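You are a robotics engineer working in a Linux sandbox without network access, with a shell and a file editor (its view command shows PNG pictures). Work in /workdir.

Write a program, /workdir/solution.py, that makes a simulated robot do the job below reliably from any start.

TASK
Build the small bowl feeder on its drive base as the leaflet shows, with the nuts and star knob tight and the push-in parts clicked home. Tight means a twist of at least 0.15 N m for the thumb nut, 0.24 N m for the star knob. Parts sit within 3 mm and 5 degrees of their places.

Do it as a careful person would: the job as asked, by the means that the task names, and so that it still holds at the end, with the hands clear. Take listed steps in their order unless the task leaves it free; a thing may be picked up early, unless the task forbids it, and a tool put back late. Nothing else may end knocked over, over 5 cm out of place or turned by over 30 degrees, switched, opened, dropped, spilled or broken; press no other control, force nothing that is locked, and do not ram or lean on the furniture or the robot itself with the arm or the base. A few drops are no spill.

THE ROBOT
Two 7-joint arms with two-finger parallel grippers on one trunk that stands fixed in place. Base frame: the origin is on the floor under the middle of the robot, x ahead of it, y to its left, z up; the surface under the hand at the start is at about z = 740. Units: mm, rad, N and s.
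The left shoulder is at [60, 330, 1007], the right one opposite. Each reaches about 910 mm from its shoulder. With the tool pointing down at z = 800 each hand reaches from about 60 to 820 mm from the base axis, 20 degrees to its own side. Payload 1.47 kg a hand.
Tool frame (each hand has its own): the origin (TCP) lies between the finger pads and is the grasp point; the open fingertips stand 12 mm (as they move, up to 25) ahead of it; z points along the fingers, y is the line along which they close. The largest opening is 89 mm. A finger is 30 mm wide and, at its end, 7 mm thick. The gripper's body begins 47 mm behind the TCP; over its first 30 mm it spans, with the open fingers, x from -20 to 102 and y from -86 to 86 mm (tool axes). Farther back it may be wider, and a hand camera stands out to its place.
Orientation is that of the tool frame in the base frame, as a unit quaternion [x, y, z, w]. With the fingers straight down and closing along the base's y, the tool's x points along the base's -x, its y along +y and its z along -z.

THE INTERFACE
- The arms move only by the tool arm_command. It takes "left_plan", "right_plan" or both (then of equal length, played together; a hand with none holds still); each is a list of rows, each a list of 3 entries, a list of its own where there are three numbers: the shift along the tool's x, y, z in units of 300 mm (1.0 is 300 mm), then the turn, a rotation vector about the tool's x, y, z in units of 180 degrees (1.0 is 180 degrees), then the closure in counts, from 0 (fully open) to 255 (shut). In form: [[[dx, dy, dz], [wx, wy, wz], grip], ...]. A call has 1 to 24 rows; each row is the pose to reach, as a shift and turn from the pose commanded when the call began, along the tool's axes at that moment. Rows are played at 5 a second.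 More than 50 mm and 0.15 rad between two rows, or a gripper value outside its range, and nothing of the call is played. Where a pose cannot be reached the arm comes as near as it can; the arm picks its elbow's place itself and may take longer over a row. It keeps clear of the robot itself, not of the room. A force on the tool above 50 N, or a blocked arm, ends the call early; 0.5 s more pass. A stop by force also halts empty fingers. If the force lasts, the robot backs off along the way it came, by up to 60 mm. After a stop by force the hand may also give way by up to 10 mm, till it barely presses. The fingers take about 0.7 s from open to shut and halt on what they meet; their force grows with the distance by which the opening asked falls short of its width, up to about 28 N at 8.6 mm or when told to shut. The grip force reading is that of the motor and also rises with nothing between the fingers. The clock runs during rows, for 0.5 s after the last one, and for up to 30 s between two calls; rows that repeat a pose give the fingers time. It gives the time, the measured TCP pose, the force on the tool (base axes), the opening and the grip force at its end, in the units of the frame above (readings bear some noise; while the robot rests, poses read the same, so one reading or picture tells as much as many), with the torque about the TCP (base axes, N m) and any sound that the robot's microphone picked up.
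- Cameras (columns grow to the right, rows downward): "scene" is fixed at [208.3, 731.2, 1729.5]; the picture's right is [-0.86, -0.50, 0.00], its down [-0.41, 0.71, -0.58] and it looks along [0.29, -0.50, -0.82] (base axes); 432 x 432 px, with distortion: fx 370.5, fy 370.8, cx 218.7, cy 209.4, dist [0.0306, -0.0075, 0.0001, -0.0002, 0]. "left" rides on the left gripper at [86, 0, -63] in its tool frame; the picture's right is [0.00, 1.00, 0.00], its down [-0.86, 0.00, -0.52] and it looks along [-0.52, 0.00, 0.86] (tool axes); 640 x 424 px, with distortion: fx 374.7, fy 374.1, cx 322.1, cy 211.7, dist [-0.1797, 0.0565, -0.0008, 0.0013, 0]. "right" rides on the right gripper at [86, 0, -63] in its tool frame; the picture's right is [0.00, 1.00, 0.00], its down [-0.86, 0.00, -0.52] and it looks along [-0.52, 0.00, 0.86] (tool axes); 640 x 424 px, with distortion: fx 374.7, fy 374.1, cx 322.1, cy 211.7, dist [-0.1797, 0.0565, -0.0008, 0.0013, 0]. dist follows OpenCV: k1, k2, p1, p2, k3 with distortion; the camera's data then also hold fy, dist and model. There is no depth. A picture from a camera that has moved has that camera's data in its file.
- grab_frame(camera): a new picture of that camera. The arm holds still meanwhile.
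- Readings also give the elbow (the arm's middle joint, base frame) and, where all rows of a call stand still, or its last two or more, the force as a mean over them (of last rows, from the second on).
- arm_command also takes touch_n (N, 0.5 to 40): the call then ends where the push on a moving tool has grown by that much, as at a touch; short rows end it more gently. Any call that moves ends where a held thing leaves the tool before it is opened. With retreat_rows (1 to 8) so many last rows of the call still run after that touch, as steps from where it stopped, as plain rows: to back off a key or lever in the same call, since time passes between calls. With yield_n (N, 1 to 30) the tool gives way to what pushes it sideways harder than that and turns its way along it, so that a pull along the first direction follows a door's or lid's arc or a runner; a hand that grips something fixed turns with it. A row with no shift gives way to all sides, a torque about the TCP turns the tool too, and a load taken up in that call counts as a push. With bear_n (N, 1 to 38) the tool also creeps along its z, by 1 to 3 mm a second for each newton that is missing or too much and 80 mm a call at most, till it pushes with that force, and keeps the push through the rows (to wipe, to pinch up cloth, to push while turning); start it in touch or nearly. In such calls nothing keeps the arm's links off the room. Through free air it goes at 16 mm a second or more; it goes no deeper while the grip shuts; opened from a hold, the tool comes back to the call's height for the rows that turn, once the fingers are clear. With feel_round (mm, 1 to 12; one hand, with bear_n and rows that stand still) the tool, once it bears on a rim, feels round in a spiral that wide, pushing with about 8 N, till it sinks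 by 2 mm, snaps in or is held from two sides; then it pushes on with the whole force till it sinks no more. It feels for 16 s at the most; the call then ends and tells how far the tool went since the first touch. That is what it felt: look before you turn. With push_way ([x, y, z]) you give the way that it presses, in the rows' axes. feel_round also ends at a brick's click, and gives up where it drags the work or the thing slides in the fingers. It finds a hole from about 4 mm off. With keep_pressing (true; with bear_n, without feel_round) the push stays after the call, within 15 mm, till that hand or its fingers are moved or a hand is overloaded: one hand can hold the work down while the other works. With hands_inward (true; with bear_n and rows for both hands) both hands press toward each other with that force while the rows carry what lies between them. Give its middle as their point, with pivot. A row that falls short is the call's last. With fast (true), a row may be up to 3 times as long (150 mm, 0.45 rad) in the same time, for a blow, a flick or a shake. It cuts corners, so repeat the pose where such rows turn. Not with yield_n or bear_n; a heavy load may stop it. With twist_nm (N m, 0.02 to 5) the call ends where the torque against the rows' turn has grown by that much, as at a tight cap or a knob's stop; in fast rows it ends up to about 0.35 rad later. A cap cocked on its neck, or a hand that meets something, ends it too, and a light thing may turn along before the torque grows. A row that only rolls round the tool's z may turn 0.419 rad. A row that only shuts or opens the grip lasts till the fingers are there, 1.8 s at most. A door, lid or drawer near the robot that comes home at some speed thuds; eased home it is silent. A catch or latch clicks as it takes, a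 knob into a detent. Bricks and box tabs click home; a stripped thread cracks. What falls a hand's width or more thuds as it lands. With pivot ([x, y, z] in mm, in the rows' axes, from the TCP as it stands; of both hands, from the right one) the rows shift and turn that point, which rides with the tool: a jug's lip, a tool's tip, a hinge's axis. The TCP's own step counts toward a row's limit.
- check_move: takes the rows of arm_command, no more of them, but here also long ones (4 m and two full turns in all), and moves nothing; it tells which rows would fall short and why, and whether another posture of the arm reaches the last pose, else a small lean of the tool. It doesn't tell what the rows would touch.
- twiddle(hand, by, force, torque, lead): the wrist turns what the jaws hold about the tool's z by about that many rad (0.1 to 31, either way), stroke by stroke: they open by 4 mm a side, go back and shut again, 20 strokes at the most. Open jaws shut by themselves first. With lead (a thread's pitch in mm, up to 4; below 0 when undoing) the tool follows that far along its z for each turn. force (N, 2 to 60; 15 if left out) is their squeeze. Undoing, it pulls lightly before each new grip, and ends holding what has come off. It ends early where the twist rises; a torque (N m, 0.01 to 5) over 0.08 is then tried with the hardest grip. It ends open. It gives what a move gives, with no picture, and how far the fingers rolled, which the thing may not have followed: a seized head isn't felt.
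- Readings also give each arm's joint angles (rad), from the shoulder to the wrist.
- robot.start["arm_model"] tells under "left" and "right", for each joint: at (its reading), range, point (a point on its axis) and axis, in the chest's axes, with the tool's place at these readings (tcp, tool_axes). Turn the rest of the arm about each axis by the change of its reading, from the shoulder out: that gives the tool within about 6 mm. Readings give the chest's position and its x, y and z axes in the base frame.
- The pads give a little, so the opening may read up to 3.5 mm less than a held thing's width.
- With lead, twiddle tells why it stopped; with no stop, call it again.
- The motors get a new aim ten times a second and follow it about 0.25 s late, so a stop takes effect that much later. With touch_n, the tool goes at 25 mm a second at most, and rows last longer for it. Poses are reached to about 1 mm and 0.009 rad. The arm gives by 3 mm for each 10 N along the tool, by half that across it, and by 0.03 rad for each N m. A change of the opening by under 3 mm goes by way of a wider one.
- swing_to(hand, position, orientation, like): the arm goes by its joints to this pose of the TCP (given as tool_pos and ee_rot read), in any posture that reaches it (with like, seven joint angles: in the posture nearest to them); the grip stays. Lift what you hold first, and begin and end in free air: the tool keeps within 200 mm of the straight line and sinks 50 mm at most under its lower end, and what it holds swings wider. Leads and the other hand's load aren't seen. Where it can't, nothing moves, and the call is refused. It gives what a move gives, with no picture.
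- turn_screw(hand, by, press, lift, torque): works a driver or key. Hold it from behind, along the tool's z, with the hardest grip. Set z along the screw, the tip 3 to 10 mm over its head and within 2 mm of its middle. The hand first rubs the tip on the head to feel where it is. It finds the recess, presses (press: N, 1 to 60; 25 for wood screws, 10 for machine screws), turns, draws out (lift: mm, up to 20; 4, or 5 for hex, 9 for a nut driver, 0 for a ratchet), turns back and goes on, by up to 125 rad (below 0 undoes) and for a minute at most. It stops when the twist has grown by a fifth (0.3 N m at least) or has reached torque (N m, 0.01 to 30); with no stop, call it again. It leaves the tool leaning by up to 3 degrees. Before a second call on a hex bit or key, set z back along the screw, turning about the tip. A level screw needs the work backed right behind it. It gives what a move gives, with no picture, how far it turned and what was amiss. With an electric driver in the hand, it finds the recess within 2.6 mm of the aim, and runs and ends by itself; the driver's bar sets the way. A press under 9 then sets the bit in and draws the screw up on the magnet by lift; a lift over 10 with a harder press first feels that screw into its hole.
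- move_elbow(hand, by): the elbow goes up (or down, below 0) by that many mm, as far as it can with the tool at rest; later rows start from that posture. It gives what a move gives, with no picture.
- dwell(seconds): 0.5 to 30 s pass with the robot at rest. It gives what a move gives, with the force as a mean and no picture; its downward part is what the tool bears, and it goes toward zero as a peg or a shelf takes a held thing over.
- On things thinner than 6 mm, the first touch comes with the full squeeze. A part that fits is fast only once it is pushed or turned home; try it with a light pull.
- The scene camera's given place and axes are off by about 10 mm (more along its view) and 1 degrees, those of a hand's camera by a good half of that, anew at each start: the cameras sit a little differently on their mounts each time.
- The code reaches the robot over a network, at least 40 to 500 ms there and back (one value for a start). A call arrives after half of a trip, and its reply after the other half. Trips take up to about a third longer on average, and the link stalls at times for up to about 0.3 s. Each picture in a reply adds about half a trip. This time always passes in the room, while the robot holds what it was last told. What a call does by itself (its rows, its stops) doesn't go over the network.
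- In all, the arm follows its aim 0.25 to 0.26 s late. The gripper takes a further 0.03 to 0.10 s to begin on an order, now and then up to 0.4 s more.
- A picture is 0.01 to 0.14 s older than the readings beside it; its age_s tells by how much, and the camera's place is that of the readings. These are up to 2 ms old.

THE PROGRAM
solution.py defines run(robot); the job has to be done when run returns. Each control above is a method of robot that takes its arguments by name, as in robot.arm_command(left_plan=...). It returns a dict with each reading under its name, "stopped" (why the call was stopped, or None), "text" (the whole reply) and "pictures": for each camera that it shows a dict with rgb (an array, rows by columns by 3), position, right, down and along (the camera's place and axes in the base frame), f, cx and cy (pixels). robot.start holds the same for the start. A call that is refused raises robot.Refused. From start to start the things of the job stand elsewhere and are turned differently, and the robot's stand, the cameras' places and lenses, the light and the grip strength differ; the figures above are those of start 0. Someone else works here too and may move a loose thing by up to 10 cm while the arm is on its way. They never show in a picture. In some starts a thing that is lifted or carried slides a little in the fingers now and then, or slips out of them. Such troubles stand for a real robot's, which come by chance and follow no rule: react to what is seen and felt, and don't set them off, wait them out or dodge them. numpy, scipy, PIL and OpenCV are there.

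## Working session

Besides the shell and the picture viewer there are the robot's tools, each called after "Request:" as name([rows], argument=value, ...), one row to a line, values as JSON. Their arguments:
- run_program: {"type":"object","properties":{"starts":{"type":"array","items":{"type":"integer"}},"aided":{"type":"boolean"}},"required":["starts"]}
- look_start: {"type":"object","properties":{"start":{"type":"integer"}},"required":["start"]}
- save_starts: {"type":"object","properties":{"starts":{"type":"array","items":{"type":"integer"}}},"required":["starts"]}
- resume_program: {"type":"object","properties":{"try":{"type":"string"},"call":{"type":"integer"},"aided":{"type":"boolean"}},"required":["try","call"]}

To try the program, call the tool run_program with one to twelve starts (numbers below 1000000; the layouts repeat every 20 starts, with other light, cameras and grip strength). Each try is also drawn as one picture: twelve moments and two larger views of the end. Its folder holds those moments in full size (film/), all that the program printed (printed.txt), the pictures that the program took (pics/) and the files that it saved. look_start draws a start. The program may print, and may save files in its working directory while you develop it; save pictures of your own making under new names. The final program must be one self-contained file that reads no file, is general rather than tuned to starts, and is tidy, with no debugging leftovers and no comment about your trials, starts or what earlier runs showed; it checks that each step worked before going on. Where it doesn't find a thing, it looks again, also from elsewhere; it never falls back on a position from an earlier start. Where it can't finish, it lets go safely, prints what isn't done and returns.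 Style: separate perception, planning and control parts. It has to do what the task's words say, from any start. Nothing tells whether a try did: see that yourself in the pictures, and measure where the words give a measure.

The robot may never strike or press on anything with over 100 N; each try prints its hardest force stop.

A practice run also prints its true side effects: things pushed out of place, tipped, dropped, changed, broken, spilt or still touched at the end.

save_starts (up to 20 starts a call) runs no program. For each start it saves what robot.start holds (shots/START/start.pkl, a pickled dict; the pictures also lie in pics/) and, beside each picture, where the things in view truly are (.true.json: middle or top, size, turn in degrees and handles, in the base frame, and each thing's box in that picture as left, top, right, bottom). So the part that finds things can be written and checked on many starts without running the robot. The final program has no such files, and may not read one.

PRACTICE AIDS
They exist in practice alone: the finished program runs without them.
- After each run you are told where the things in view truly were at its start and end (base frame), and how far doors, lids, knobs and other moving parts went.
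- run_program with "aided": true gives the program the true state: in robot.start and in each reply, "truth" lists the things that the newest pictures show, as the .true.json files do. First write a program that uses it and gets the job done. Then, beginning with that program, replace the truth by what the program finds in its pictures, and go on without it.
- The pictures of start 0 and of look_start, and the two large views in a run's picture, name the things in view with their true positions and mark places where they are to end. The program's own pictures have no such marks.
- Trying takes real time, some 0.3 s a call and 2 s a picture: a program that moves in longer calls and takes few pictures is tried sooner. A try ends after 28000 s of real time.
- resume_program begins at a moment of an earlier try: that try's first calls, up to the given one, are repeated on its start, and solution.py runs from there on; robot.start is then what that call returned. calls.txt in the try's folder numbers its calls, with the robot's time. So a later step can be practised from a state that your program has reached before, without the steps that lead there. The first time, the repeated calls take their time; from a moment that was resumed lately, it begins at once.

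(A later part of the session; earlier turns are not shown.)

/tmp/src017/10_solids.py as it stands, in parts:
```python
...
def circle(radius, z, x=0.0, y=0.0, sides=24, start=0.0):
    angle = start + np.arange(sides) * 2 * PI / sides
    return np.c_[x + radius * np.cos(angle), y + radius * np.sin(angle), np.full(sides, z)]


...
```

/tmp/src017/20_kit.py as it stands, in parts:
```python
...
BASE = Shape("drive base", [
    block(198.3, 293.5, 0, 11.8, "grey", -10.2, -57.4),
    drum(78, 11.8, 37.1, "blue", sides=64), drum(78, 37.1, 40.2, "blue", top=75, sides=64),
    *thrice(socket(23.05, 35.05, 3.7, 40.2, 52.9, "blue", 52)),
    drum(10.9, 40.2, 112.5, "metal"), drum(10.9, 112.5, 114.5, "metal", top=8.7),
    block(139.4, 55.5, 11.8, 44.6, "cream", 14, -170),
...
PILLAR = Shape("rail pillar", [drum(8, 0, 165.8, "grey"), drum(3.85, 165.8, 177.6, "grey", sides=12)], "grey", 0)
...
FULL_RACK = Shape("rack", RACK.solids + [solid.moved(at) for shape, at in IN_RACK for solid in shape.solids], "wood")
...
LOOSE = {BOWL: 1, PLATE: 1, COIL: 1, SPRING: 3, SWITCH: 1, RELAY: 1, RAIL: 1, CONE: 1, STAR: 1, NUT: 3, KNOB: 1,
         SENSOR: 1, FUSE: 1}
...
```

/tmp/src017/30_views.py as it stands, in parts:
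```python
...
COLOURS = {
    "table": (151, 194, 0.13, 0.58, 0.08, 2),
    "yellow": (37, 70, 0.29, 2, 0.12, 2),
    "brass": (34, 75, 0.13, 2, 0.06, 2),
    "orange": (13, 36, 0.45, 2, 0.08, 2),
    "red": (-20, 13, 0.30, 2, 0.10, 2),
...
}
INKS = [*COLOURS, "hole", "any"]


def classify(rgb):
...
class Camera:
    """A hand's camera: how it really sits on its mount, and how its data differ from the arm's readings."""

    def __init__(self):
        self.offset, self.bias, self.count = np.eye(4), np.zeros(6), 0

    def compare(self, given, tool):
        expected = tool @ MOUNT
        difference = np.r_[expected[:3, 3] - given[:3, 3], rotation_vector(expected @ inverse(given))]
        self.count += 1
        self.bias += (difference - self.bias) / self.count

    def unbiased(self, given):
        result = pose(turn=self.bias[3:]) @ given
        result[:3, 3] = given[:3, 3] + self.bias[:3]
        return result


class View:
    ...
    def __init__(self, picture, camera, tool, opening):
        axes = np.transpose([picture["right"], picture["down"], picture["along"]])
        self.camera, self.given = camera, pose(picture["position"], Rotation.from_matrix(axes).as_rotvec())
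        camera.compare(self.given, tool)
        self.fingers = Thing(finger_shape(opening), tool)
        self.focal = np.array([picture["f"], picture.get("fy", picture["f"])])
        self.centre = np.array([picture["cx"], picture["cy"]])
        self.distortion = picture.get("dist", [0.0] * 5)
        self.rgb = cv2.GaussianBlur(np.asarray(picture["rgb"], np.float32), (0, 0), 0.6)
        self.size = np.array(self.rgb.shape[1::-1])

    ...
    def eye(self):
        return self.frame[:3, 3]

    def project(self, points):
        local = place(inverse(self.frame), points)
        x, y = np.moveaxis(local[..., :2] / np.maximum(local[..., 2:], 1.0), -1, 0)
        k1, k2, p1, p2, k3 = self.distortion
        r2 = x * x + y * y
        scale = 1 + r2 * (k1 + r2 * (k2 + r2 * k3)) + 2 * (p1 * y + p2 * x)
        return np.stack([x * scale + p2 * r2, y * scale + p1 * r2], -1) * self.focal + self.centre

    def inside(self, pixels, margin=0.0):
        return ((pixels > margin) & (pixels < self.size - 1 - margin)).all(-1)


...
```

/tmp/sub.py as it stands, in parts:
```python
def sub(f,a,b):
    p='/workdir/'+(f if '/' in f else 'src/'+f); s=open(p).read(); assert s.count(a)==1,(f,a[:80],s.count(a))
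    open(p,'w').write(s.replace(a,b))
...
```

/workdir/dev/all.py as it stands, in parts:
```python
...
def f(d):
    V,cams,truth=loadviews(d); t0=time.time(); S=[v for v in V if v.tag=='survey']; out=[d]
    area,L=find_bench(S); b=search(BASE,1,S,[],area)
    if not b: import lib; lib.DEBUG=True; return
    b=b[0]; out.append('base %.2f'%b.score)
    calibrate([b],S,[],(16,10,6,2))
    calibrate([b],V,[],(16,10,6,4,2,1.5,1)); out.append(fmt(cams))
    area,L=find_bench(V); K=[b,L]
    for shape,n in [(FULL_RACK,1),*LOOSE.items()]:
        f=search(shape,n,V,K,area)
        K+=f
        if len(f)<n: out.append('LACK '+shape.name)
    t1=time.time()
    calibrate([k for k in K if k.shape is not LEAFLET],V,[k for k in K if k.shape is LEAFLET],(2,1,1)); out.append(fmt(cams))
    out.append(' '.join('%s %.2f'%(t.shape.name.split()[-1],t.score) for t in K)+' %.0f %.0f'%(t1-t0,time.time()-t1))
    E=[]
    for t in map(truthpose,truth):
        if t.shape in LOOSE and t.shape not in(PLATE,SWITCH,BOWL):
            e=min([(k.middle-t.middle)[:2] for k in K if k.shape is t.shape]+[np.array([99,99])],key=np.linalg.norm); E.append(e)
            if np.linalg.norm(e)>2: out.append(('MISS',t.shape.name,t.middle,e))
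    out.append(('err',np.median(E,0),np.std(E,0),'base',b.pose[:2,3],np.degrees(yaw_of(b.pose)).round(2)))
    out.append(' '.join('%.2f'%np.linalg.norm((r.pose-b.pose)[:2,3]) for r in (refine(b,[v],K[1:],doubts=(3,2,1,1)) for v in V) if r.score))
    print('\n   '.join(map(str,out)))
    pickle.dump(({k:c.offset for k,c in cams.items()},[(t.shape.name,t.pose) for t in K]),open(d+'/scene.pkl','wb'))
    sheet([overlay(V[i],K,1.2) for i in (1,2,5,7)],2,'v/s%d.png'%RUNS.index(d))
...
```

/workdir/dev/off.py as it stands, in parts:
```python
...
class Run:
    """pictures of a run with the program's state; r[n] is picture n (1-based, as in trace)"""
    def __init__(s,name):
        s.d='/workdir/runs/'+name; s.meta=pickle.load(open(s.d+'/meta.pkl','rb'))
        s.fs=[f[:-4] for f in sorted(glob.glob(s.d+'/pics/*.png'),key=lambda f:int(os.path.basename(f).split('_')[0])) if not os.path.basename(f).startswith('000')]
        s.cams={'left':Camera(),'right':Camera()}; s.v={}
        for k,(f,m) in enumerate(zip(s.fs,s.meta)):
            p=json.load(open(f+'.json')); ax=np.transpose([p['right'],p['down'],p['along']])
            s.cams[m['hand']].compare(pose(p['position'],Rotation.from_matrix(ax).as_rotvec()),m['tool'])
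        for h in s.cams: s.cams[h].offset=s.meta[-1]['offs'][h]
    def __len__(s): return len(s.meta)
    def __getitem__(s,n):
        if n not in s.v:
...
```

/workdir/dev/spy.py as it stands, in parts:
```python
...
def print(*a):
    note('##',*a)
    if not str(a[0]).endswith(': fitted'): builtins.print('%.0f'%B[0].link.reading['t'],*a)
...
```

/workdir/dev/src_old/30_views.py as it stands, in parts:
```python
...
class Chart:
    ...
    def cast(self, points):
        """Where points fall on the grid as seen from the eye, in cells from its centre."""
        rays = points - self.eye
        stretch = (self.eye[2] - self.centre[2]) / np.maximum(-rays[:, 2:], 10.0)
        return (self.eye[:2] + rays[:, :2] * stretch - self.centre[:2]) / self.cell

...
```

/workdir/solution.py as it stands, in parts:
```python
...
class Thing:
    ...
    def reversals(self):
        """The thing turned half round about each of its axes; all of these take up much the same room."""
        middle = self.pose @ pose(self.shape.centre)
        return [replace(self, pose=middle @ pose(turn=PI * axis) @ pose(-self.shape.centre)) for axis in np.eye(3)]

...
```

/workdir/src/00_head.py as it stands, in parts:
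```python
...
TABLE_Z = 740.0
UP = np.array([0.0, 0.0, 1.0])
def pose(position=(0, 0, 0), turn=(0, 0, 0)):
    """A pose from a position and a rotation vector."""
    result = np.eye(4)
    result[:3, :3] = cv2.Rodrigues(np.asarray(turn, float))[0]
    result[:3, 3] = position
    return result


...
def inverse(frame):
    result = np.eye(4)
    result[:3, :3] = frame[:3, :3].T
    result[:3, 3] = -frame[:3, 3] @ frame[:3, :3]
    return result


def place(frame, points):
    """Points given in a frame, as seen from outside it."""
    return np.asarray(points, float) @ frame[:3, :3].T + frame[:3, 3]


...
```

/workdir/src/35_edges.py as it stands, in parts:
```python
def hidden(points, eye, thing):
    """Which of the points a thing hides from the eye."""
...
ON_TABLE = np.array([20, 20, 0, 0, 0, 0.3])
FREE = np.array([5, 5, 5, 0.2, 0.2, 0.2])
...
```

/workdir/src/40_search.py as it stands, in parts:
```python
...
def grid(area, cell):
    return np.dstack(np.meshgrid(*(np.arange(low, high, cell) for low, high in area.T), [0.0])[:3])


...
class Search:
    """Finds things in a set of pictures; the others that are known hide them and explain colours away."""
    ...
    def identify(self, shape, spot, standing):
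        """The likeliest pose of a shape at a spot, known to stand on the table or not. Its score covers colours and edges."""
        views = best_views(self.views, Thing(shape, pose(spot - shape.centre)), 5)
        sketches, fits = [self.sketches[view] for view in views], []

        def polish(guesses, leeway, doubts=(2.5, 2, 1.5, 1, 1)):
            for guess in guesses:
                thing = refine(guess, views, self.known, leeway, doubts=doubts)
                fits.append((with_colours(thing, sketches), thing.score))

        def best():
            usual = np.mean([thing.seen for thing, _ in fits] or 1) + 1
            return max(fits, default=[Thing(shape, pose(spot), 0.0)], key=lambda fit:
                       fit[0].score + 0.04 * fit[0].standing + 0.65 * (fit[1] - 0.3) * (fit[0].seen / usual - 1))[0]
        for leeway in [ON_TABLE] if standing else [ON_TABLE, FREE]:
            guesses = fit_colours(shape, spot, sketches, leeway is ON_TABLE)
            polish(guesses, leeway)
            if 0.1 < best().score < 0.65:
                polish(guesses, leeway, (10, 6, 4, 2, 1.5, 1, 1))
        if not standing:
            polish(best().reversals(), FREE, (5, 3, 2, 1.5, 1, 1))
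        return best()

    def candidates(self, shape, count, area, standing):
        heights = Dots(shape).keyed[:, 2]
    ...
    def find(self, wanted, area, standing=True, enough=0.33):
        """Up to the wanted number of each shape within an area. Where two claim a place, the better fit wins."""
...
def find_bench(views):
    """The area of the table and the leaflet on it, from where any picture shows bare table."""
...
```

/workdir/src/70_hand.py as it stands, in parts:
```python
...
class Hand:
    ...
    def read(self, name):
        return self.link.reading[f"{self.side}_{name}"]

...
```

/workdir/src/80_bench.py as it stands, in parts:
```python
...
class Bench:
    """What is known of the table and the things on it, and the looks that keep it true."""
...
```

```bash
cd /workdir; export OMP_NUM_THREADS=1; cat dev/lib.py | head -30; cat dev/build.py; cat dev/sub.py; cat src/10_solids.py | sed -n 55,103p; cat src/20_kit.py
```

```text
import glob, sys, json, pickle, os, time
sys.path.insert(0,'/workdir/dev')
for _f in sorted(glob.glob('/workdir/src/*.py')): exec(compile(open(_f).read(),_f,'exec'))
np.set_printoptions(precision=2,suppress=True,linewidth=200)
import glob,sys
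text=''
for f in sorted(glob.glob('/workdir/src/*.py'))+sys.argv[1:]:
    text+=open(f).read().strip('\n')+'\n\n\n'
open('/workdir/solution.py','w').write(text.rstrip('\n')+'\n')
compile(text,'solution.py','exec'); print(text.count('\n'),'lines')
def sub(f,a,b):
    p='/workdir/'+(f if '/' in f else 'src/'+f); s=open(p).read(); assert s.count(a)==1,(f,a[:80],s.count(a))
    open(p,'w').write(s.replace(a,b))
def between(f,a,z,b):
    p='/workdir/'+(f if '/' in f else 'src/'+f); s=open(p).read(); assert s.count(a)==1,(f,a,s.count(a))
    i=s.index(a); j=s.index(z,i+1) if z else len(s)
    open(p,'w').write(s[:i]+b+s[j:])
            return int(np.linalg.norm(a - b, axis=-1).max() / spacing) + 2
        rings = np.stack([self.foot, self.head])
        after = np.roll(rings, -1, 1)
        foot, head = np.hstack(np.linspace(rings, after, steps(rings, after) - 1, endpoint=False))
        inner = np.broadcast_to(head.mean(0), head.shape) if self.closed else head
        points = np.vstack([*np.linspace(foot, head, steps(foot, head)), *np.linspace(head, inner, steps(head, inner))])
        return points[np.unique(np.round(points / (0.7 * spacing)), axis=0, return_index=True)[1]]


class Wall(Solid):
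    """The thin side of an open vessel, seen from above."""
    closed = False

    def hides(self, points, eye):
        inner, z = np.hypot(*self.holes[0][0, :2]), self.head[0, 2]
        at_rim = points + (eye - points) * ((z - points[:, 2]) / (eye[2] - points[:, 2]))[:, None]
        return super().hides(points, eye) & (np.hypot(*at_rim[:, :2].T) > inner)


class Lobed(Solid):
    """A body with a wavy outline, which hides what its round core hides."""

    @cached_property
    def core(self):
        (r0, z0), (r1, z1) = ((np.hypot(*ring[:, :2].T).min(), ring[0, 2]) for ring in (self.foot, self.head))
        return drum(r0, z0, z1, self.colour, top=r1)

    def hides(self, points, eye):
        return self.core.hides(points, eye)


def block(length, width, z0, z1, colour, x=0.0, y=0.0, holes=()):
    return Solid(oblong(length, width, z0, x, y), oblong(length, width, z1, x, y), colour, holes=holes)


def drum(radius, z0, z1, colour, x=0.0, y=0.0, top=None, bore=None, foot_bore=None, sides=24):
    holes = [circle(size, z, x, y, sides) for size, z in ((bore, z1), (foot_bore, z0)) if size]
    return Solid(circle(radius, z0, x, y, sides), circle(top or radius, z1, x, y, sides), colour, True, holes)


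def socket(length, width, wall, z0, z1, colour, x=0.0, y=0.0):
    """Four walls round a pocket of the given size."""
    return block(length + 2 * wall, width + 2 * wall, z0, z1, colour, x, y, [oblong(length, width, z1, x, y)])


def thrice(*solids):
    return [solid.moved(upright(yaw=k * 2 * PI / 3)) for k in range(3) for solid in solids]


@dataclass(eq=False)
class Shape:
    """A kind of thing. Its frame has the origin under its axis, on the face that it stands on."""
    name: str
    solids: list
    key: str                # the colour by which it is first noticed
    fold: int = 1           # how many turns about z look the same; 0 for a round thing
    plain: bool = True      # whether its faces have only the colours given

    def __post_init__(self):
        self.edges = np.vstack([solid.edges() for solid in self.solids])
        self.corners = np.vstack([ring for solid in self.solids for ring in (solid.foot, solid.head)])
        self.radius = np.hypot(*self.corners[:, :2].T).max()
        self.height = self.corners[:, 2].max()
        self.centre = (self.corners.min(0) + self.corners.max(0)) / 2
        self.extent = np.linalg.norm(self.corners - self.centre, axis=1).max()

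    @cached_property
    def skin(self):
        return np.vstack([solid.skin(3.0 if self.radius < 100 else 5.0) for solid in self.solids])

    @cached_property
    def faces(self):
        """All faces' corners in one array, where each face begins in it, their normals and colours."""
        rings, normals, colours = zip(*(face for solid in self.solids for face in solid.faces()))
        return np.vstack(rings), np.cumsum([0, *map(len, rings)]), np.array(normals), colours


def lobes(radius, depth, z):
    ring = circle(1.0, z, sides=36)
    ring[:, :2] *= (radius + depth * np.cos(np.arange(36) * PI / 3))[:, None]
    return ring


BASE = Shape("drive base", [
    block(198.3, 293.5, 0, 11.8, "grey", -10.2, -57.4),
    drum(78, 11.8, 37.1, "blue", sides=64), drum(78, 37.1, 40.2, "blue", top=75, sides=64),
    *thrice(socket(23.05, 35.05, 3.7, 40.2, 52.9, "blue", 52)),
    drum(10.9, 40.2, 112.5, "metal"), drum(10.9, 112.5, 114.5, "metal", top=8.7),
    block(139.4, 55.5, 11.8, 44.6, "cream", 14, -170),
    drum(2.9, 44.6, 58, "metal", -32, -170),
    drum(9.7, 44.6, 57, "dark", 13, -170, bore=6.3),
    socket(22.8, 28.8, 2.75, 44.6, 53.5, "dark", 58, -170),
    socket(14.75, 14.75, 3.75, 11.8, 43.9, "metal", 35, -105),
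    *[drum(12.1, 11.8, 31.9, "metal", -91.6, y, bore=9.25) for y in (-85, -155)]], "blue")
RACK = Shape("rack", [block(36, 199, 0, 2, "grey"), block(35.7, 159.8, 2, 26.3, "wood")], "wood", 2)
LEAFLET = Shape("leaflet", [Solid(oblong(195, 420, 0), oblong(3, 420, 257, 51), "cream")], "cream", plain=False)

KNOB = Shape("speed knob", [drum(11.7, 0, 15.8, "yellow", foot_bore=3.7), drum(11.7, 15.8, 17, "yellow", top=10.8)], "yellow", 0)
FUSE = Shape("fuse", [drum(5.9, 0, 13.3, "metal"), drum(8.35, 13.3, 27, "red", top=7.6)], "red", 0)
RELAY = Shape("relay", [block(21.6, 27.5, 0, 8, "dark"), block(21.6, 27.5, 8, 35.3, "blue")], "blue", 2)
COIL = Shape("magnet coil", [drum(24.1, 0, 2, "metal", foot_bore=11.8, sides=32), drum(22, 2, 54, "orange", sides=32),
                             drum(24.1, 54, 55.6, "metal", bore=11.8, sides=32)], "orange", 0)
SPRING = Shape("spring pack", [
    block(32.8, 21.5, 0, 22, "metal"), Solid(oblong(5.8, 19, 22, -6.7), oblong(5.8, 19, 62.5, 6.9), "blue"),
    block(21.7, 21.7, 62.5, 76, "metal", 7.1), drum(2.85, 76, 96.3, "metal", 7.1, sides=12)], "blue")
PLATE = Shape("armature plate", [
    *thrice(block(18, 20.7, 0, 7.7, "red", 37), drum(12.4, 0, 7.7, "red", 52.5, bore=4.05, foot_bore=4.05)),
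    drum(31.1, 0, 7.7, "red", sides=32), drum(19, 7.7, 31.8, "red"),
    Solid(circle(11.4, 31.8, sides=6, start=0.134), circle(11.4, 39.7, sides=6, start=0.134), "metal"),
    drum(3.9, 39.7, 65.8, "metal", sides=12)], "red", 3)
NUT = Shape("thumb nut", [drum(6.6, 0, 4.4, "brass", foot_bore=3.6), drum(10.65, 4.4, 15, "brass", bore=3.9)], "brass", 0)
BOWL = Shape("feeder bowl", [
    drum(70, 0, 6, "green", sides=48),
    Solid(circle(20.9, 6), circle(20.9, 9.8), "grey", True, [circle(12.2, 9.8, sides=6, start=PI / 6)]),
    Wall(circle(79, 0, sides=64), circle(79.3, 45, sides=64), "any", True, [circle(77, 45, sides=64)]),
    block(52, 17.1, 45.4, 47.4, "yellow", 25.9, -75.6), block(52, 2, 47.4, 54, "yellow", 25.9, -83.1)], "green")
CONE = Shape("centre cone", [drum(26.1, 0, 7.3, "cream", foot_bore=4.6, sides=32),
                             drum(26.1, 7.3, 11.5, "cream", top=11.6, bore=4.6, sides=32)], "cream", 0)
STAR = Shape("star knob", [
    drum(9, 0, 17.3, "brass", foot_bore=4.5), Lobed(lobes(17.6, 1.3, 17.3), lobes(17.6, 1.35, 26.8), "dark", True),
    Lobed(lobes(17.6, 1.35, 26.8), lobes(14.9, 1.2, 29.7), "dark", True)], "dark", 6)
PILLAR = Shape("rail pillar", [drum(7.9, 0, 165.4, "grey"), drum(3.85, 165.4, 177.6, "grey", sides=12)], "grey", 0)
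RAIL = Shape("feed rail", [
    block(123.7, 37.9, 0, 8.4, "metal", 0, 7.1, [circle(4.75, z, x) for x in (-35, 35) for z in (0, 8.4)]),
    socket(15.2, 12.4, 2.55, 8.4, 16, "metal", 0, -1.4),
    *[block(123.7, 6.8, 8.4, 16.4, "grey", 0, y) for y in (10.55, 22.6)]], "grey")
SENSOR = Shape("rail sensor", [block(15.4, 11.5, 0, 29.8, "orange"), drum(2.0, 29.8, 30.2, "red", sides=12)], "orange", 2)
POST = Shape("square post", [block(13.4, 13.4, 0, 180, "dark")], "dark", 4)
SWITCH = Shape("level switch", [
    block(27.5, 27.5, 0, 22.5, "green", holes=[oblong(14.75, 14.75, 0)]), block(27.5, 27.5, 22.5, 44, "green"),
    block(50.5, 5.8, 36.2, 39.6, "grey", 39),
    block(2.4, 22.1, 1.2, 37.3, "metal", 65.4)], "green")

IN_RACK = [(POST, upright(0, -60, 4)), (PILLAR, upright(0, 0, 4)), (PILLAR, upright(0, 60, 4))]
FULL_RACK = Shape("rack", RACK.solids + [solid.moved(at) for shape, at in IN_RACK for solid in shape.solids], "wood")

# The loose parts and their numbers, the most telling first.
LOOSE = {BOWL: 1, PLATE: 1, COIL: 1, SPRING: 3, SWITCH: 1, RELAY: 1, RAIL: 1, CONE: 1, STAR: 1, NUT: 3, KNOB: 1,
         SENSOR: 1, FUSE: 1}


@dataclass(eq=False)
class Thing:
    shape: Shape
    pose: np.ndarray
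    score: float = 1.0      # how well the pictures bear it out
    seen: float = 0.0       # how much of its edges they show, in pixels
    fitted: bool = False    # whether it is part of the feeder or the bench
    lost: bool = False      # whether it is no longer at its pose

    @property
    def middle(self):
        return place(self.pose, self.shape.centre)

    @property
    def standing(self):
        """Whether it stands upright on the table or in the rack."""
        return self.pose[2, 2] > 1 - 1e-7 and self.pose[2, 3] < TABLE_Z + 5

    def reversals(self):
        """The thing turned half round about each of its axes; all of these take up much the same room."""
        middle = self.pose @ pose(self.shape.centre)
        return [replace(self, pose=middle @ pose(turn=PI * axis) @ pose(-self.shape.centre)) for axis in np.eye(3)]

    def deviation(self, other):
        """How far another pose lies from this one: in mm, and in rad beyond what symmetry hides."""
        turn, fold = self.pose[:3, :3].T @ other[:3, :3], self.shape.fold
        twist = wrap(np.arctan2(turn[1, 0] - turn[0, 1], turn[0, 0] + turn[1, 1]), 2 * PI / fold) if fold else 0.0
        return distance(self.pose, other), np.hypot(np.arccos(turn[2, 2].clip(-1, 1)), twist)
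```

```bash
cd /workdir; export OMP_NUM_THREADS=1; cat > /tmp/e.py <<'EOF'
exec(open('/workdir/dev/sub.py').read())
sub('30_views.py','''INKS = [*COLOURS, "hole", "any"]
''','''INKS = [*COLOURS, "hole", "any"]
TABLE_RGB = np.array([112.0, 150.0, 145.0])     # as a camera without a colour cast shows it
''')
sub('30_views.py','''    """A hand's camera: how it really sits on its mount, and how its data differ from the arm's readings."""

    def __init__(self):
        self.offset, self.bias, self.count = np.eye(4), np.zeros(6), 0
''','''    """A hand's camera: how it really sits on its mount, how its data differ from the arm's readings, and its colour cast."""

    def __init__(self):
        self.offset, self.bias, self.count, self.casts = np.eye(4), np.zeros(6), 0, []

    def balanced(self, rgb):
        """A picture without the cast, which is learnt from the table's colour in the first few pictures."""
        if len(self.casts) < 6:
            casts = np.log(rgb[::4, ::4].reshape(-1, 3).clip(1) / TABLE_RGB)
            tints, tint = casts - casts.mean(1, keepdims=True), np.zeros(3)
            for spread in (0.2, 0.15, 0.1, 0.07, 0.06):
                table = np.linalg.norm(tints - tint, axis=1) < spread
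                tint = np.median(tints[table], 0) if table.any() else tint
            if table.mean() > 0.1:
                self.casts.append(np.median(casts[table], 0))
        return np.float32(rgb / np.exp(np.median(self.casts or [0.0], 0))).clip(0, 255)
''')
sub('30_views.py','''        self.rgb = cv2.GaussianBlur(np.asarray(picture["rgb"], np.float32), (0, 0), 0.6)
''','''        self.rgb = camera.balanced(cv2.GaussianBlur(np.asarray(picture["rgb"], np.float32), (0, 0), 0.6))
''')
sub('dev/off.py','''        for h in s.cams: s.cams[h].offset=s.meta[-1]['offs'][h]
''','''        for h in s.cams: s.cams[h].offset=s.meta[-1]['offs'][h]
        for k in range(1,min(15,len(s.meta))): s[k]
''')
EOF
python /tmp/e.py
cat > dev/b4.py <<'EOF'
from off import *
if sys.argv[1]=='off': Camera.balanced=lambda s,rgb:rgb
for name in sys.argv[2:]:
    t0=time.time(); r=Run(name); views=[r[k] for k in range(1,15)]
    table,leaflet=find_bench(views)
    base=[t for t in r[20].things if t.shape is BASE]
    things=base+([leaflet] if leaflet else [])
    search=Search(views,table,things); lacking={FULL_RACK:1,**LOOSE}; out=[]
    for group in Bench.GROUPS:
        for th in search.find({s:lacking[s] for s in group},table):
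            lacking[th.shape]-=1; out.append(th)
    order=list(lacking)
    out.sort(key=lambda t:(order.index(t.shape),round(t.pose[0,3]/20)))
    print(name.ljust(12),sys.argv[1].ljust(3),np.ptp(table,axis=0),leaflet and '%.2f'%leaflet.score,' '.join('%s %.0f'%(t.shape.name.split()[-1][:4],100*t.score) for t in out),'LACK',[s.name for s in lacking if lacking[s]],'%.0fs'%(time.time()-t0),flush=True)
EOF
cd dev; R="020_start20 018_start3 018_start4 018_start8 020_start35 018_start7"; (python b4.py off $R > /tmp/off.txt &  python b4.py on $R > /tmp/on.txt; wait); sort /tmp/off.txt /tmp/on.txt
```

```text
018_start3   off [ 720. 1308.] 0.82 rack 50 bowl 64 plat 64 coil 59 pack 53 pack 47 pack 52 swit 49 rela 58 rail 65 cone 73 knob 52 nut 75 nut 79 nut 79 knob 74 sens 56 fuse 61 LACK [] 49s
018_start3   on  [ 720. 1308.] 0.82 rack 55 bowl 67 plat 72 coil 66 pack 58 pack 54 pack 57 swit 60 rela 64 rail 67 cone 77 knob 56 nut 75 nut 80 nut 75 knob 79 sens 59 fuse 67 LACK [] 44s
018_start4   off [ 724. 1308.] 0.90 rack 63 bowl 74 plat 69 coil 71 pack 71 pack 61 pack 66 swit 69 rela 68 rail 50 cone 78 knob 69 nut 80 nut 84 nut 80 knob 83 sens 69 fuse 77 LACK [] 45s
018_start4   on  [ 724. 1308.] 0.94 rack 61 bowl 73 plat 68 coil 66 pack 62 pack 53 pack 58 swit 64 rela 67 rail 80 cone 76 knob 61 nut 76 nut 76 nut 78 knob 81 sens 67 fuse 75 LACK [] 42s
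018_start7   off [ 724. 1304.] 0.78 rack 55 bowl 56 plat 66 coil 60 pack 56 pack 54 pack 56 swit 55 rela 64 rail 69 cone 72 knob 54 nut 73 nut 71 nut 77 knob 79 sens 62 fuse 72 LACK [] 44s
018_start7   on  [ 724. 1308.] 0.78 rack 55 bowl 62 plat 66 coil 59 pack 54 pack 54 pack 55 swit 57 rela 64 rail 72 cone 75 knob 55 nut 73 nut 72 nut 78 knob 78 sens 63 fuse 74 LACK [] 48s
018_start8   off [ 720. 1304.] 0.75 rack 62 bowl 70 plat 69 coil 69 pack 71 pack 63 pack 71 swit 69 rela 68 rail 77 cone 80 knob 69 nut 85 nut 84 nut 82 knob 86 sens 66 fuse 73 LACK [] 41s
018_start8   on  [ 720. 1304.] 0.95 rack 61 bowl 69 plat 69 coil 67 pack 62 pack 57 pack 60 swit 63 rela 67 rail 77 cone 74 knob 64 nut 59 nut 82 nut 80 knob 85 sens 63 fuse 73 LACK [] 35s
020_start20  off [ 724. 1056.] 0.72 rack 46 bowl 70 plat 66 coil 68 pack 53 pack 60 pack 59 rela 60 cone 72 knob 59 nut 78 nut 36 nut 69 knob 80 sens 63 fuse 64 LACK ['level switch', 'feed rail'] 52s
020_start20  on  [ 724. 1312.] 0.86 rack 58 bowl 70 plat 66 coil 67 pack 54 pack 56 pack 60 swit 61 rela 63 rail 57 cone 77 knob 56 nut 71 nut 73 nut 72 knob 81 sens 64 fuse 70 LACK [] 51s
020_start35  off [ 724. 1312.] 1.00 rack 47 bowl 66 plat 67 coil 62 pack 59 pack 62 pack 56 swit 48 rela 60 rail 48 cone 75 knob 49 nut 63 nut 71 nut 71 knob 80 sens 62 fuse 65 LACK [] 54s
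020_start35  on  [ 724. 1312.] 0.99 rack 55 bowl 72 plat 68 coil 65 pack 62 pack 65 pack 58 swit 55 rela 62 rail 56 cone 79 knob 49 nut 66 nut 74 nut 74 knob 82 sens 66 fuse 69 LACK [] 49s
```

```bash
cd /workdir; export OMP_NUM_THREADS=1; cat > dev/b5.py <<'EOF'
from off import *
Camera.balanced=lambda s,rgb:rgb
def sample(views,pts,covers):
    px=[]
    for v in views:
        uv=v.project(pts); loc=place(inverse(v.frame),pts)
        ok=v.inside(uv,5)&(loc[:,2]>100)&(np.linalg.norm(loc[:,:2],axis=1)<1.1*loc[:,2])
        for c in covers+[v.fingers]: ok&=~hidden(pts,v.eye,c)
        uv=uv[ok].round().astype(int); px.append(v.rgb[uv[:,1],uv[:,0]])
    px=np.vstack(px); px=px[px.max(1)<245]
    if len(px)<3: return np.full(3,np.nan)
    l=np.log(px+1); return np.median(l-l[:,1:2],0)+np.median(l[:,1])
for name in sorted(os.listdir('/workdir/runs')):
    if not name.startswith(('020','018')): continue
    r=Run(name); out=name.ljust(12); t=r.meta[-1]['table']; th=r[15].things; base=[x for x in th if x.shape is BASE][0]
    for hand in ('left','right'):
        vs=[r[k] for k in range(1,15) if r[k].hand==hand]
        tab=sample(vs,grid(t+[[20],[-20]],20.).reshape(-1,3)+TABLE_Z*UP,th)
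        g=sample(vs,place(base.pose,grid(np.array([[-65,-135],[10,-85.]]),5).reshape(-1,3)+12.5*UP),th)
        pil=sample(vs,np.vstack([place(x.pose,circle(8.3,z,sides=8)) for x in th if x.shape is PILLAR for z in range(40,160,10)]),th)
        cr=sample(vs,place(base.pose,grid(np.array([[-52,-194],[80,-188.]]),3).reshape(-1,3)+45.5*UP),th)
        f=lambda c:'%+.2f %+.2f'%(c[0]-c[1],c[2]-c[1])
        out+=' | tab %s grey %s pil %s cream %s t-g %s'%(f(tab),f(g),f(pil),f(cr),f(tab-g))
    print(out)
EOF
cd dev; python b5.py
```

```text
018_start1   | tab -0.26 -0.06 grey -0.03 -0.07 pil -0.02 -0.08 cream +0.06 -0.16 t-g -0.23 +0.01 | tab -0.29 -0.06 grey -0.06 -0.07 pil -0.11 -0.07 cream +0.02 -0.14 t-g -0.24 +0.01
018_start10  | tab -0.27 -0.01 grey -0.06 -0.03 pil -0.03 -0.01 cream +0.04 -0.12 t-g -0.21 +0.02 | tab -0.31 -0.02 grey -0.08 -0.03 pil -0.11 -0.03 cream -0.00 -0.11 t-g -0.23 +0.01
018_start11  | tab -0.29 -0.02 grey -0.06 -0.04 pil -0.03 -0.03 cream +0.04 -0.15 t-g -0.22 +0.02 | tab -0.30 -0.01 grey -0.06 -0.02 pil -0.10 -0.03 cream +0.01 -0.09 t-g -0.23 +0.01
018_start12  | tab -0.26 -0.05 grey -0.04 -0.07 pil -0.03 -0.05 cream +0.06 -0.15 t-g -0.23 +0.02 | tab -0.29 -0.02 grey -0.06 -0.04 pil -0.04 -0.04 cream +0.02 -0.12 t-g -0.23 +0.01
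018_start13  | tab -0.30 -0.03 grey -0.07 -0.04 pil -0.05 -0.03 cream +0.02 -0.13 t-g -0.22 +0.01 | tab -0.27 -0.04 grey -0.03 -0.05 pil -0.07 -0.05 cream +0.04 -0.12 t-g -0.23 +0.01
018_start14  | tab -0.22 -0.05 grey +0.00 -0.06 pil +0.01 -0.07 cream +0.09 -0.14 t-g -0.22 +0.01 | tab -0.29 -0.01 grey -0.07 -0.02 pil -0.09 -0.02 cream +0.01 -0.11 t-g -0.22 +0.01
018_start15  | tab -0.26 -0.07 grey -0.06 -0.10 pil -0.03 -0.07 cream +0.04 -0.17 t-g -0.21 +0.03 | tab -0.25 -0.08 grey -0.04 -0.10 pil -0.06 -0.11 cream +0.04 -0.17 t-g -0.21 +0.02
018_start3   | tab -0.33 -0.01 grey -0.08 -0.02 pil -0.08 -0.01 cream +0.00 -0.10 t-g -0.25 +0.01 | tab -0.33 -0.02 grey -0.08 -0.03 pil -0.09 -0.01 cream +0.02 -0.12 t-g -0.25 +0.01
018_start4   | tab -0.26 -0.05 grey -0.04 -0.07 pil -0.02 -0.08 cream +0.05 -0.16 t-g -0.22 +0.02 | tab -0.21 -0.09 grey +0.02 -0.10 pil -0.01 -0.10 cream +0.08 -0.17 t-g -0.23 +0.01
018_start6   | tab -0.22 -0.10 grey -0.00 -0.12 pil +0.02 -0.11 cream +0.08 -0.19 t-g -0.22 +0.02 | tab -0.27 -0.07 grey -0.03 -0.08 pil -0.08 -0.09 cream +0.04 -0.15 t-g -0.23 +0.02
018_start7   | tab -0.36 +0.01 grey -0.14 -0.01 pil -0.11 -0.01 cream -0.05 -0.10 t-g -0.22 +0.02 | tab -0.31 -0.01 grey -0.08 -0.02 pil -0.07 -0.02 cream +0.00 -0.10 t-g -0.23 +0.01
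018_start8   | tab -0.27 -0.10 grey -0.04 -0.11 pil -0.03 -0.12 cream +0.04 -0.20 t-g -0.23 +0.02 | tab -0.25 -0.11 grey -0.01 -0.13 pil -0.03 -0.14 cream +0.08 -0.22 t-g -0.24 +0.01
020_start16  | tab -0.23 -0.06 grey -0.00 -0.08 pil +0.01 -0.08 cream +0.09 -0.17 t-g -0.23 +0.02 | tab -0.30 -0.02 grey -0.06 -0.04 pil -0.06 -0.04 cream +0.02 -0.11 t-g -0.23 +0.01
020_start17  | tab -0.28 -0.05 grey -0.04 -0.07 pil -0.04 -0.07 cream +0.06 -0.15 t-g -0.24 +0.02 | tab -0.32 -0.01 grey -0.08 -0.02 pil -0.10 -0.03 cream +0.01 -0.11 t-g -0.25 +0.01
020_start18  | tab -0.28 -0.06 grey -0.05 -0.08 pil -0.03 -0.06 cream +0.04 -0.16 t-g -0.23 +0.02 | tab -0.34 -0.03 grey -0.11 -0.04 pil -0.15 -0.05 cream -0.02 -0.12 t-g -0.23 +0.01
020_start19  | tab -0.33 -0.01 grey -0.10 -0.02 pil -0.07 -0.04 cream -0.00 -0.12 t-g -0.23 +0.01 | tab -0.32 -0.00 grey -0.08 -0.01 pil -0.14 -0.01 cream -0.01 -0.09 t-g -0.24 +0.01Traceback (most recent call last):
  File "/workdir/dev/b5.py", line 20, in <module>
    pil=sample(vs,np.vstack([place(x.pose,circle(8.3,z,sides=8)) for x in th if x.shape is PILLAR for z in range(40,160,10)]),th)
                  ~~~~~~~~~^^^^^^^^^^^^^^^^^^^^^^^^^^^^^^^^^^^^^^^^^^^^^^^^^^^^^^^^^^^^^^^^^^^^^^^^^^^^^^^^^^^^^^^^^^^^^^^^^^
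    return _nx.concatenate(arrs, 0, dtype=dtype, casting=casting)
           ~~~~~~~~~~~~~~~^^^^^^^^^^^^^^^^^^^^^^^^^^^^^^^^^^^^^^^
ValueError: need at least one array to concatenate
```

```bash
cd /workdir; export OMP_NUM_THREADS=1; python - <<'EOF'
exec(open('/workdir/dev/sub.py').read())
sub('dev/b4.py',"for name in sys.argv[2:]:","""import lib
if 'W' in sys.argv[1]: lib.TABLE_RGB[:]=[116,150,144]
if 'N' in sys.argv[1]: COLOURS['table']=(156,186,0.15,0.50,0.08,2)
for name in sys.argv[2:]:""")
EOF
cd dev; R="020_start20 018_start4 018_start8 020_start35"; (python b4.py W $R > /tmp/W.txt &  python b4.py WN $R > /tmp/WN.txt; wait); (python b4.py N 020_start20 018_start4 > /tmp/N.txt &  python b4.py N 018_start8 020_start35 > /tmp/N2.txt; wait); sort /tmp/on.txt /tmp/W.txt /tmp/WN.txt /tmp/N.txt /tmp/N2.txt | grep -v 'start3 \|start7'
```

```text
018_start4   N   [ 720. 1308.] 0.94 rack 62 bowl 73 plat 68 coil 67 pack 63 pack 56 pack 60 swit 65 rela 68 rail 80 cone 76 knob 62 nut 76 nut 76 nut 78 knob 81 sens 67 fuse 75 LACK [] 53s
018_start4   W   [ 724. 1308.] 0.93 rack 63 bowl 73 plat 68 coil 69 pack 64 pack 56 pack 61 swit 66 rela 68 rail 80 cone 78 knob 64 nut 78 nut 82 nut 80 knob 82 sens 68 fuse 76 LACK [] 49s
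018_start4   WN  [ 720. 1304.] 0.91 rack 64 bowl 73 plat 68 coil 70 pack 66 pack 58 pack 64 swit 68 rela 68 rail 81 cone 78 knob 65 nut 78 nut 82 nut 80 knob 82 sens 68 fuse 77 LACK [] 53s
018_start4   on  [ 724. 1308.] 0.94 rack 61 bowl 73 plat 68 coil 66 pack 62 pack 53 pack 58 swit 64 rela 67 rail 80 cone 76 knob 61 nut 76 nut 76 nut 78 knob 81 sens 67 fuse 75 LACK [] 42s
018_start8   N   [ 720. 1300.] 0.94 rack 62 bowl 69 plat 69 coil 67 pack 64 pack 59 pack 62 swit 68 rela 67 rail 78 cone 74 knob 66 nut 59 nut 82 nut 80 knob 85 sens 63 fuse 74 LACK [] 45s
018_start8   W   [ 720. 1304.] 0.95 rack 63 bowl 70 plat 69 coil 67 pack 65 pack 59 pack 63 swit 69 rela 67 rail 78 cone 78 knob 67 nut 78 nut 83 nut 81 knob 85 sens 64 fuse 75 LACK [] 50s
018_start8   WN  [ 720. 1304.] 0.92 rack 64 bowl 70 plat 69 coil 67 pack 66 pack 60 pack 65 swit 71 rela 67 rail 79 cone 78 knob 68 nut 78 nut 83 nut 81 knob 85 sens 64 fuse 75 LACK [] 53s
018_start8   on  [ 720. 1304.] 0.95 rack 61 bowl 69 plat 69 coil 67 pack 62 pack 57 pack 60 swit 63 rela 67 rail 77 cone 74 knob 64 nut 59 nut 82 nut 80 knob 85 sens 63 fuse 73 LACK [] 35s
020_start20  N   [ 720. 1304.] 0.85 rack 59 bowl 71 plat 66 coil 67 pack 55 pack 58 pack 61 swit 62 rela 63 rail 72 cone 77 knob 57 nut 71 nut 73 nut 71 knob 81 sens 64 fuse 71 LACK [] 53s
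020_start20  W   [ 720. 1312.] 0.85 rack 59 bowl 70 plat 66 coil 68 pack 56 pack 59 pack 62 swit 62 rela 63 rail 73 cone 78 knob 58 nut 72 nut 74 nut 74 knob 82 sens 65 fuse 72 LACK [] 60s
020_start20  WN  [ 720. 1308.] 0.85 rack 60 bowl 70 plat 66 coil 69 pack 57 pack 61 pack 63 swit 63 rela 63 rail 58 cone 78 knob 59 nut 72 nut 74 nut 74 knob 81 sens 65 fuse 72 LACK [] 53s
020_start20  on  [ 724. 1312.] 0.86 rack 58 bowl 70 plat 66 coil 67 pack 54 pack 56 pack 60 swit 61 rela 63 rail 57 cone 77 knob 56 nut 71 nut 73 nut 72 knob 81 sens 64 fuse 70 LACK [] 51s
020_start35  N   [ 720. 1308.] 0.97 rack 56 bowl 72 plat 68 coil 66 pack 64 pack 67 pack 60 swit 56 rela 63 rail 69 cone 79 knob 50 nut 66 nut 74 nut 74 knob 82 sens 66 fuse 69 LACK [] 52s
020_start35  W   [ 724. 1312.] 0.96 rack 54 bowl 72 plat 68 coil 66 pack 63 pack 66 pack 59 swit 56 rela 63 rail 56 cone 79 knob 52 nut 66 nut 74 nut 75 knob 82 sens 66 fuse 70 LACK [] 53s
020_start35  WN  [ 720. 1308.] 0.94 rack 54 bowl 72 plat 68 coil 67 pack 66 pack 68 pack 61 swit 58 rela 63 rail 69 cone 79 knob 54 nut 66 nut 74 nut 75 knob 82 sens 66 fuse 71 LACK [] 50s
020_start35  on  [ 724. 1312.] 0.99 rack 55 bowl 72 plat 68 coil 65 pack 62 pack 65 pack 58 swit 55 rela 62 rail 56 cone 79 knob 49 nut 66 nut 74 nut 74 knob 82 sens 66 fuse 69 LACK [] 49s
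```

```bash
cd /workdir; export OMP_NUM_THREADS=1; python - <<'EOF'
exec(open('/workdir/dev/sub.py').read())
sub('30_views.py','[112.0, 150.0, 145.0]','[116.0, 150.0, 144.0]')
sub('30_views.py','"table": (151, 194, 0.13, 0.58, 0.08, 2)','"table": (154, 188, 0.145, 0.52, 0.08, 2)')
sub('40_search.py','''            polish(best().reversals(), FREE, (5, 3, 2, 1.5, 1, 1))
''','''            polish(best().reversals(), FREE, (5, 3, 2, 1.5, 1, 1))
        elif shape.fold == 1:
            polish(best().reversals()[2:], ON_TABLE, (5, 3, 2, 1.5, 1, 1))
''')
EOF
cd dev; (python b4.py on 020_start20 020_start17 020_start18 018_start3 > /tmp/a.txt &  python b4.py on 020_start35 020_start33 018_start6 018_start15 > /tmp/b.txt; wait); cat /tmp/a.txt /tmp/b.txt; cat ../runs/020_start17/trace.txt | cut -c1-200 | head -40
```

```text
020_start20  on  [ 720. 1308.] 0.85 rack 59 bowl 70 plat 66 coil 68 pack 57 pack 61 pack 63 swit 63 rela 63 rail 73 cone 78 knob 59 nut 72 nut 74 nut 74 knob 81 sens 65 fuse 72 LACK [] 54s
020_start17  on  [ 700. 1308.] 0.91 rack 48 bowl 63 plat 64 coil 56 pack 58 pack 53 pack 51 swit 54 rela 50 rail 70 cone 76 knob 54 nut 71 nut 74 nut 67 knob 77 sens 62 fuse 68 LACK [] 52s
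020_start18  on  [ 724. 1312.] 0.76 rack 60 bowl 65 plat 66 coil 62 pack 57 pack 53 pack 50 swit 64 rela 57 rail 70 cone 72 knob 48 nut 66 nut 72 nut 63 knob 80 sens 64 fuse 61 LACK [] 54s
018_start3   on  [ 720. 1308.] 0.81 rack 58 bowl 64 plat 72 coil 67 pack 61 pack 57 pack 60 swit 64 rela 64 rail 69 cone 78 knob 60 nut 76 nut 81 nut 75 knob 79 sens 58 fuse 68 LACK [] 56s
020_start35  on  [ 720. 1308.] 0.94 rack 54 bowl 72 plat 68 coil 66 pack 65 pack 68 pack 61 swit 57 rela 63 rail 68 cone 79 knob 54 nut 66 nut 74 nut 75 knob 82 sens 66 fuse 71 LACK [] 53s
020_start33  on  [ 720. 1308.] 0.79 rack 53 bowl 63 plat 62 coil 65 pack 47 pack 55 pack 56 swit 56 rela 62 rail 73 cone 70 knob 63 nut 74 nut 72 nut 71 knob 79 sens 57 fuse 65 LACK [] 50s
018_start6   on  [ 724. 1308.] 0.89 rack 62 bowl 69 plat 71 coil 70 pack 65 pack 59 pack 62 swit 69 rela 67 rail 76 cone 77 knob 62 nut 70 nut 76 nut 68 knob 85 sens 67 fuse 76 LACK [] 61s
018_start15  on  [ 720. 1316.] 0.91 rack 60 bowl 68 plat 68 coil 66 pack 60 pack 65 pack 57 swit 63 rela 63 rail 71 cone 79 knob 60 nut 68 nut 80 nut 74 knob 84 sens 64 fuse 69 LACK [] 50s
  39   106 survey [ 360. -704. 1060.  608.] base 0.36 leaflet 0.94 plate 0.63 bowl 0.63 coil 0.54 rack 0.44 cone 0.74 rail 0.64 pack 0.53 pack 0.52 switch 0.50 pack 0.48 knob 0.74 nut 0.73 nut 0.70 fu
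  39   106 pick speed knob [ 627.7 -445.7    0. ] tilt 0 yaw -5 right cost 0.1 grip 0.0 lean 0 -> 0 to [ 598.  -164.9   46. ] tilt 0 yaw -165
  42   146   confirm speed knob pic 15 [-0.2  0.5 -0. ] 0.60
  48   155   gripped 23.1
  50   161   held pic 16 [-0. -0.  0.] [ 0. -0. -0.] 0.39 639
  51   164     feel 3 [-1.4  0.5 14.4] F [0.0, -0.2, 0.0] w 23.1 
  55   169     feel 3 [ 0.5 -0.1 11.1] F [-0.4, 0.0, 0.5] w 23.1 
  56   172    call arm_command snap stopped in row 11 (right hand): the force on the tool changed by as much as was asked; the 
  56   172     feel 8 [0.3 0.2 0.5] F [0.5, -0.3, 0.8] w 23.1 latched
  57   174     feel 8 [0.3 0.2 0.5] F [-0.9, 0.2, -0.7] w 23.1 latched
  60   176     seated speed knob pic 17 [-0.8 -0.2  0. ] 0.56 551
  60   176     placed pic 17 1 [-0.8 -0.2  0. ] (0.5) 0.56
  65   188     seated speed knob pic 19 [-0.6 -0.2  0. ] 0.49 1548
  65   188     placed pic 19 3 [-0.6 -0.2  0. ] (0.5) 0.49
  65   188     askew [0.6 0.3 1.1] 0.3 deg 0.67
  65   188   inspect [-0.1  0.1  1.1] angle 0.3  (np.True_, np.True_, np.True_) latched
  65   188 ## speed knob: fitted
  65   188 pick fuse [726.9 -87.   -0. ] tilt 0 yaw 3 right cost 1.0 grip 0.0 lean 0 -> 0 to [ 643.  -164.9   45. ] tilt 0 yaw -75
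  68   195   confirm fuse pic 20 [-0.1  0.  -0. ] 0.44
  73   203   gripped 16.9
  75   206   held pic 21 [ 0. -0.  0.] [-0. -0.  0.] 0.43 323
  76   209     feel 3 [ 0.2 -1.7 15.6] F [-0.2, -0.2, -0.5] w 16.9 
  78   212     feel 3 [ 0.6 -0.3  8.2] F [0.4, -0.6, -1.0] w 16.9 
  79   214     feel 8 [ 0.6 -0.3  5.5] F [1.2, 0.2, -1.4] w 16.9 
  80   217     feel 12 [ 0.4 -0.1  3.6] F [2.3, -0.3, -2.3] w 16.9 
  81   219    call arm_command snap  
  81   219     feel 16 [ 0.6 -0.2  0.9] F [-3.8, -2.8, 11.0] w 16.9 latched
  86   224     seated fuse pic 22 [ 0.6 -0.8  0. ] 0.49 169
  86   224     placed pic 22 1 [ 0.6 -0.8  0. ] (0.8) 0.49
  91   238     seated fuse pic 24 [-0.1  0.1  0. ] 0.45 450
  91   238     placed pic 24 3 [-0.1  0.1  0. ] (0.8) 0.45
  91   238     askew [ 0.6 -0.1  1.1] 0.4 deg 0.55
  91   238   inspect [0.5 0.1 1.1] angle 0.4  (np.True_, np.True_, np.True_) latched
  91   238 ## fuse: fitted
  91   238 ## relay: there is no way to grip it; trying again
  91   238   relocate relay pic 25 [ 876.9 -360.7    0. ] tilt 0 yaw 112
 100   293   check relay 0.52/793! post 0.44/1136 pillar 0.67/1037 pillar 0.61/1017
 100   293     identify relay [ 876.4 -360.6   -0. ] tilt 0 yaw 110 0.56
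 100   293     identify relay [ 782.3 -293.3  187.8] tilt 174 yaw 180 -0.12
 100   293     identify relay [ 770.  -427.1  196.8] tilt 179 yaw 176 -0.14
```

Request:
look_start(start=17)

```text
t: 0.0
left_tool_pos: [386.0, 65.5, 1063.6]
left_ee_rot: [0.0, 1.0, 0.0, 0.0]
left_ft_force: [-0.3, 0.1, 0.0]
left_ft_torque: [0.01, 0.01, -0.04]
left_gripper_width: 88.8
left_grip_force: 0.0
left_joint angles: [0.583, -0.202, 0.089, 1.977, 0.017, 1.365, -2.475]
left_elbow: [49.7, 329.1, 1303.7]
right_tool_pos: [388.2, -252.0, 1077.0]
right_ee_rot: [0.0, 1.0, 0.0, 0.0]
right_ft_force: [-0.7, 0.2, -0.5]
right_ft_torque: [-0.03, 0.02, -0.01]
right_gripper_width: 88.8
right_grip_force: 0.0
right_joint angles: [1.288, -0.723, -0.719, 2.152, -0.452, 1.574, -2.438]
right_elbow: [49.3, -497.2, 1250.9]
chest position: [-0.0, 0.0, 1006.8]
chest axes: [[1.0, 0.0004, 0.0], [-0.0004, 1.0, 0.0], [0.0, 0.0, 1.0]]
pictures: runs/021_start17/pics/000_scene.png, runs/021_start17/pics/000_right.png, runs/021_start17/pics/000_left.png
```

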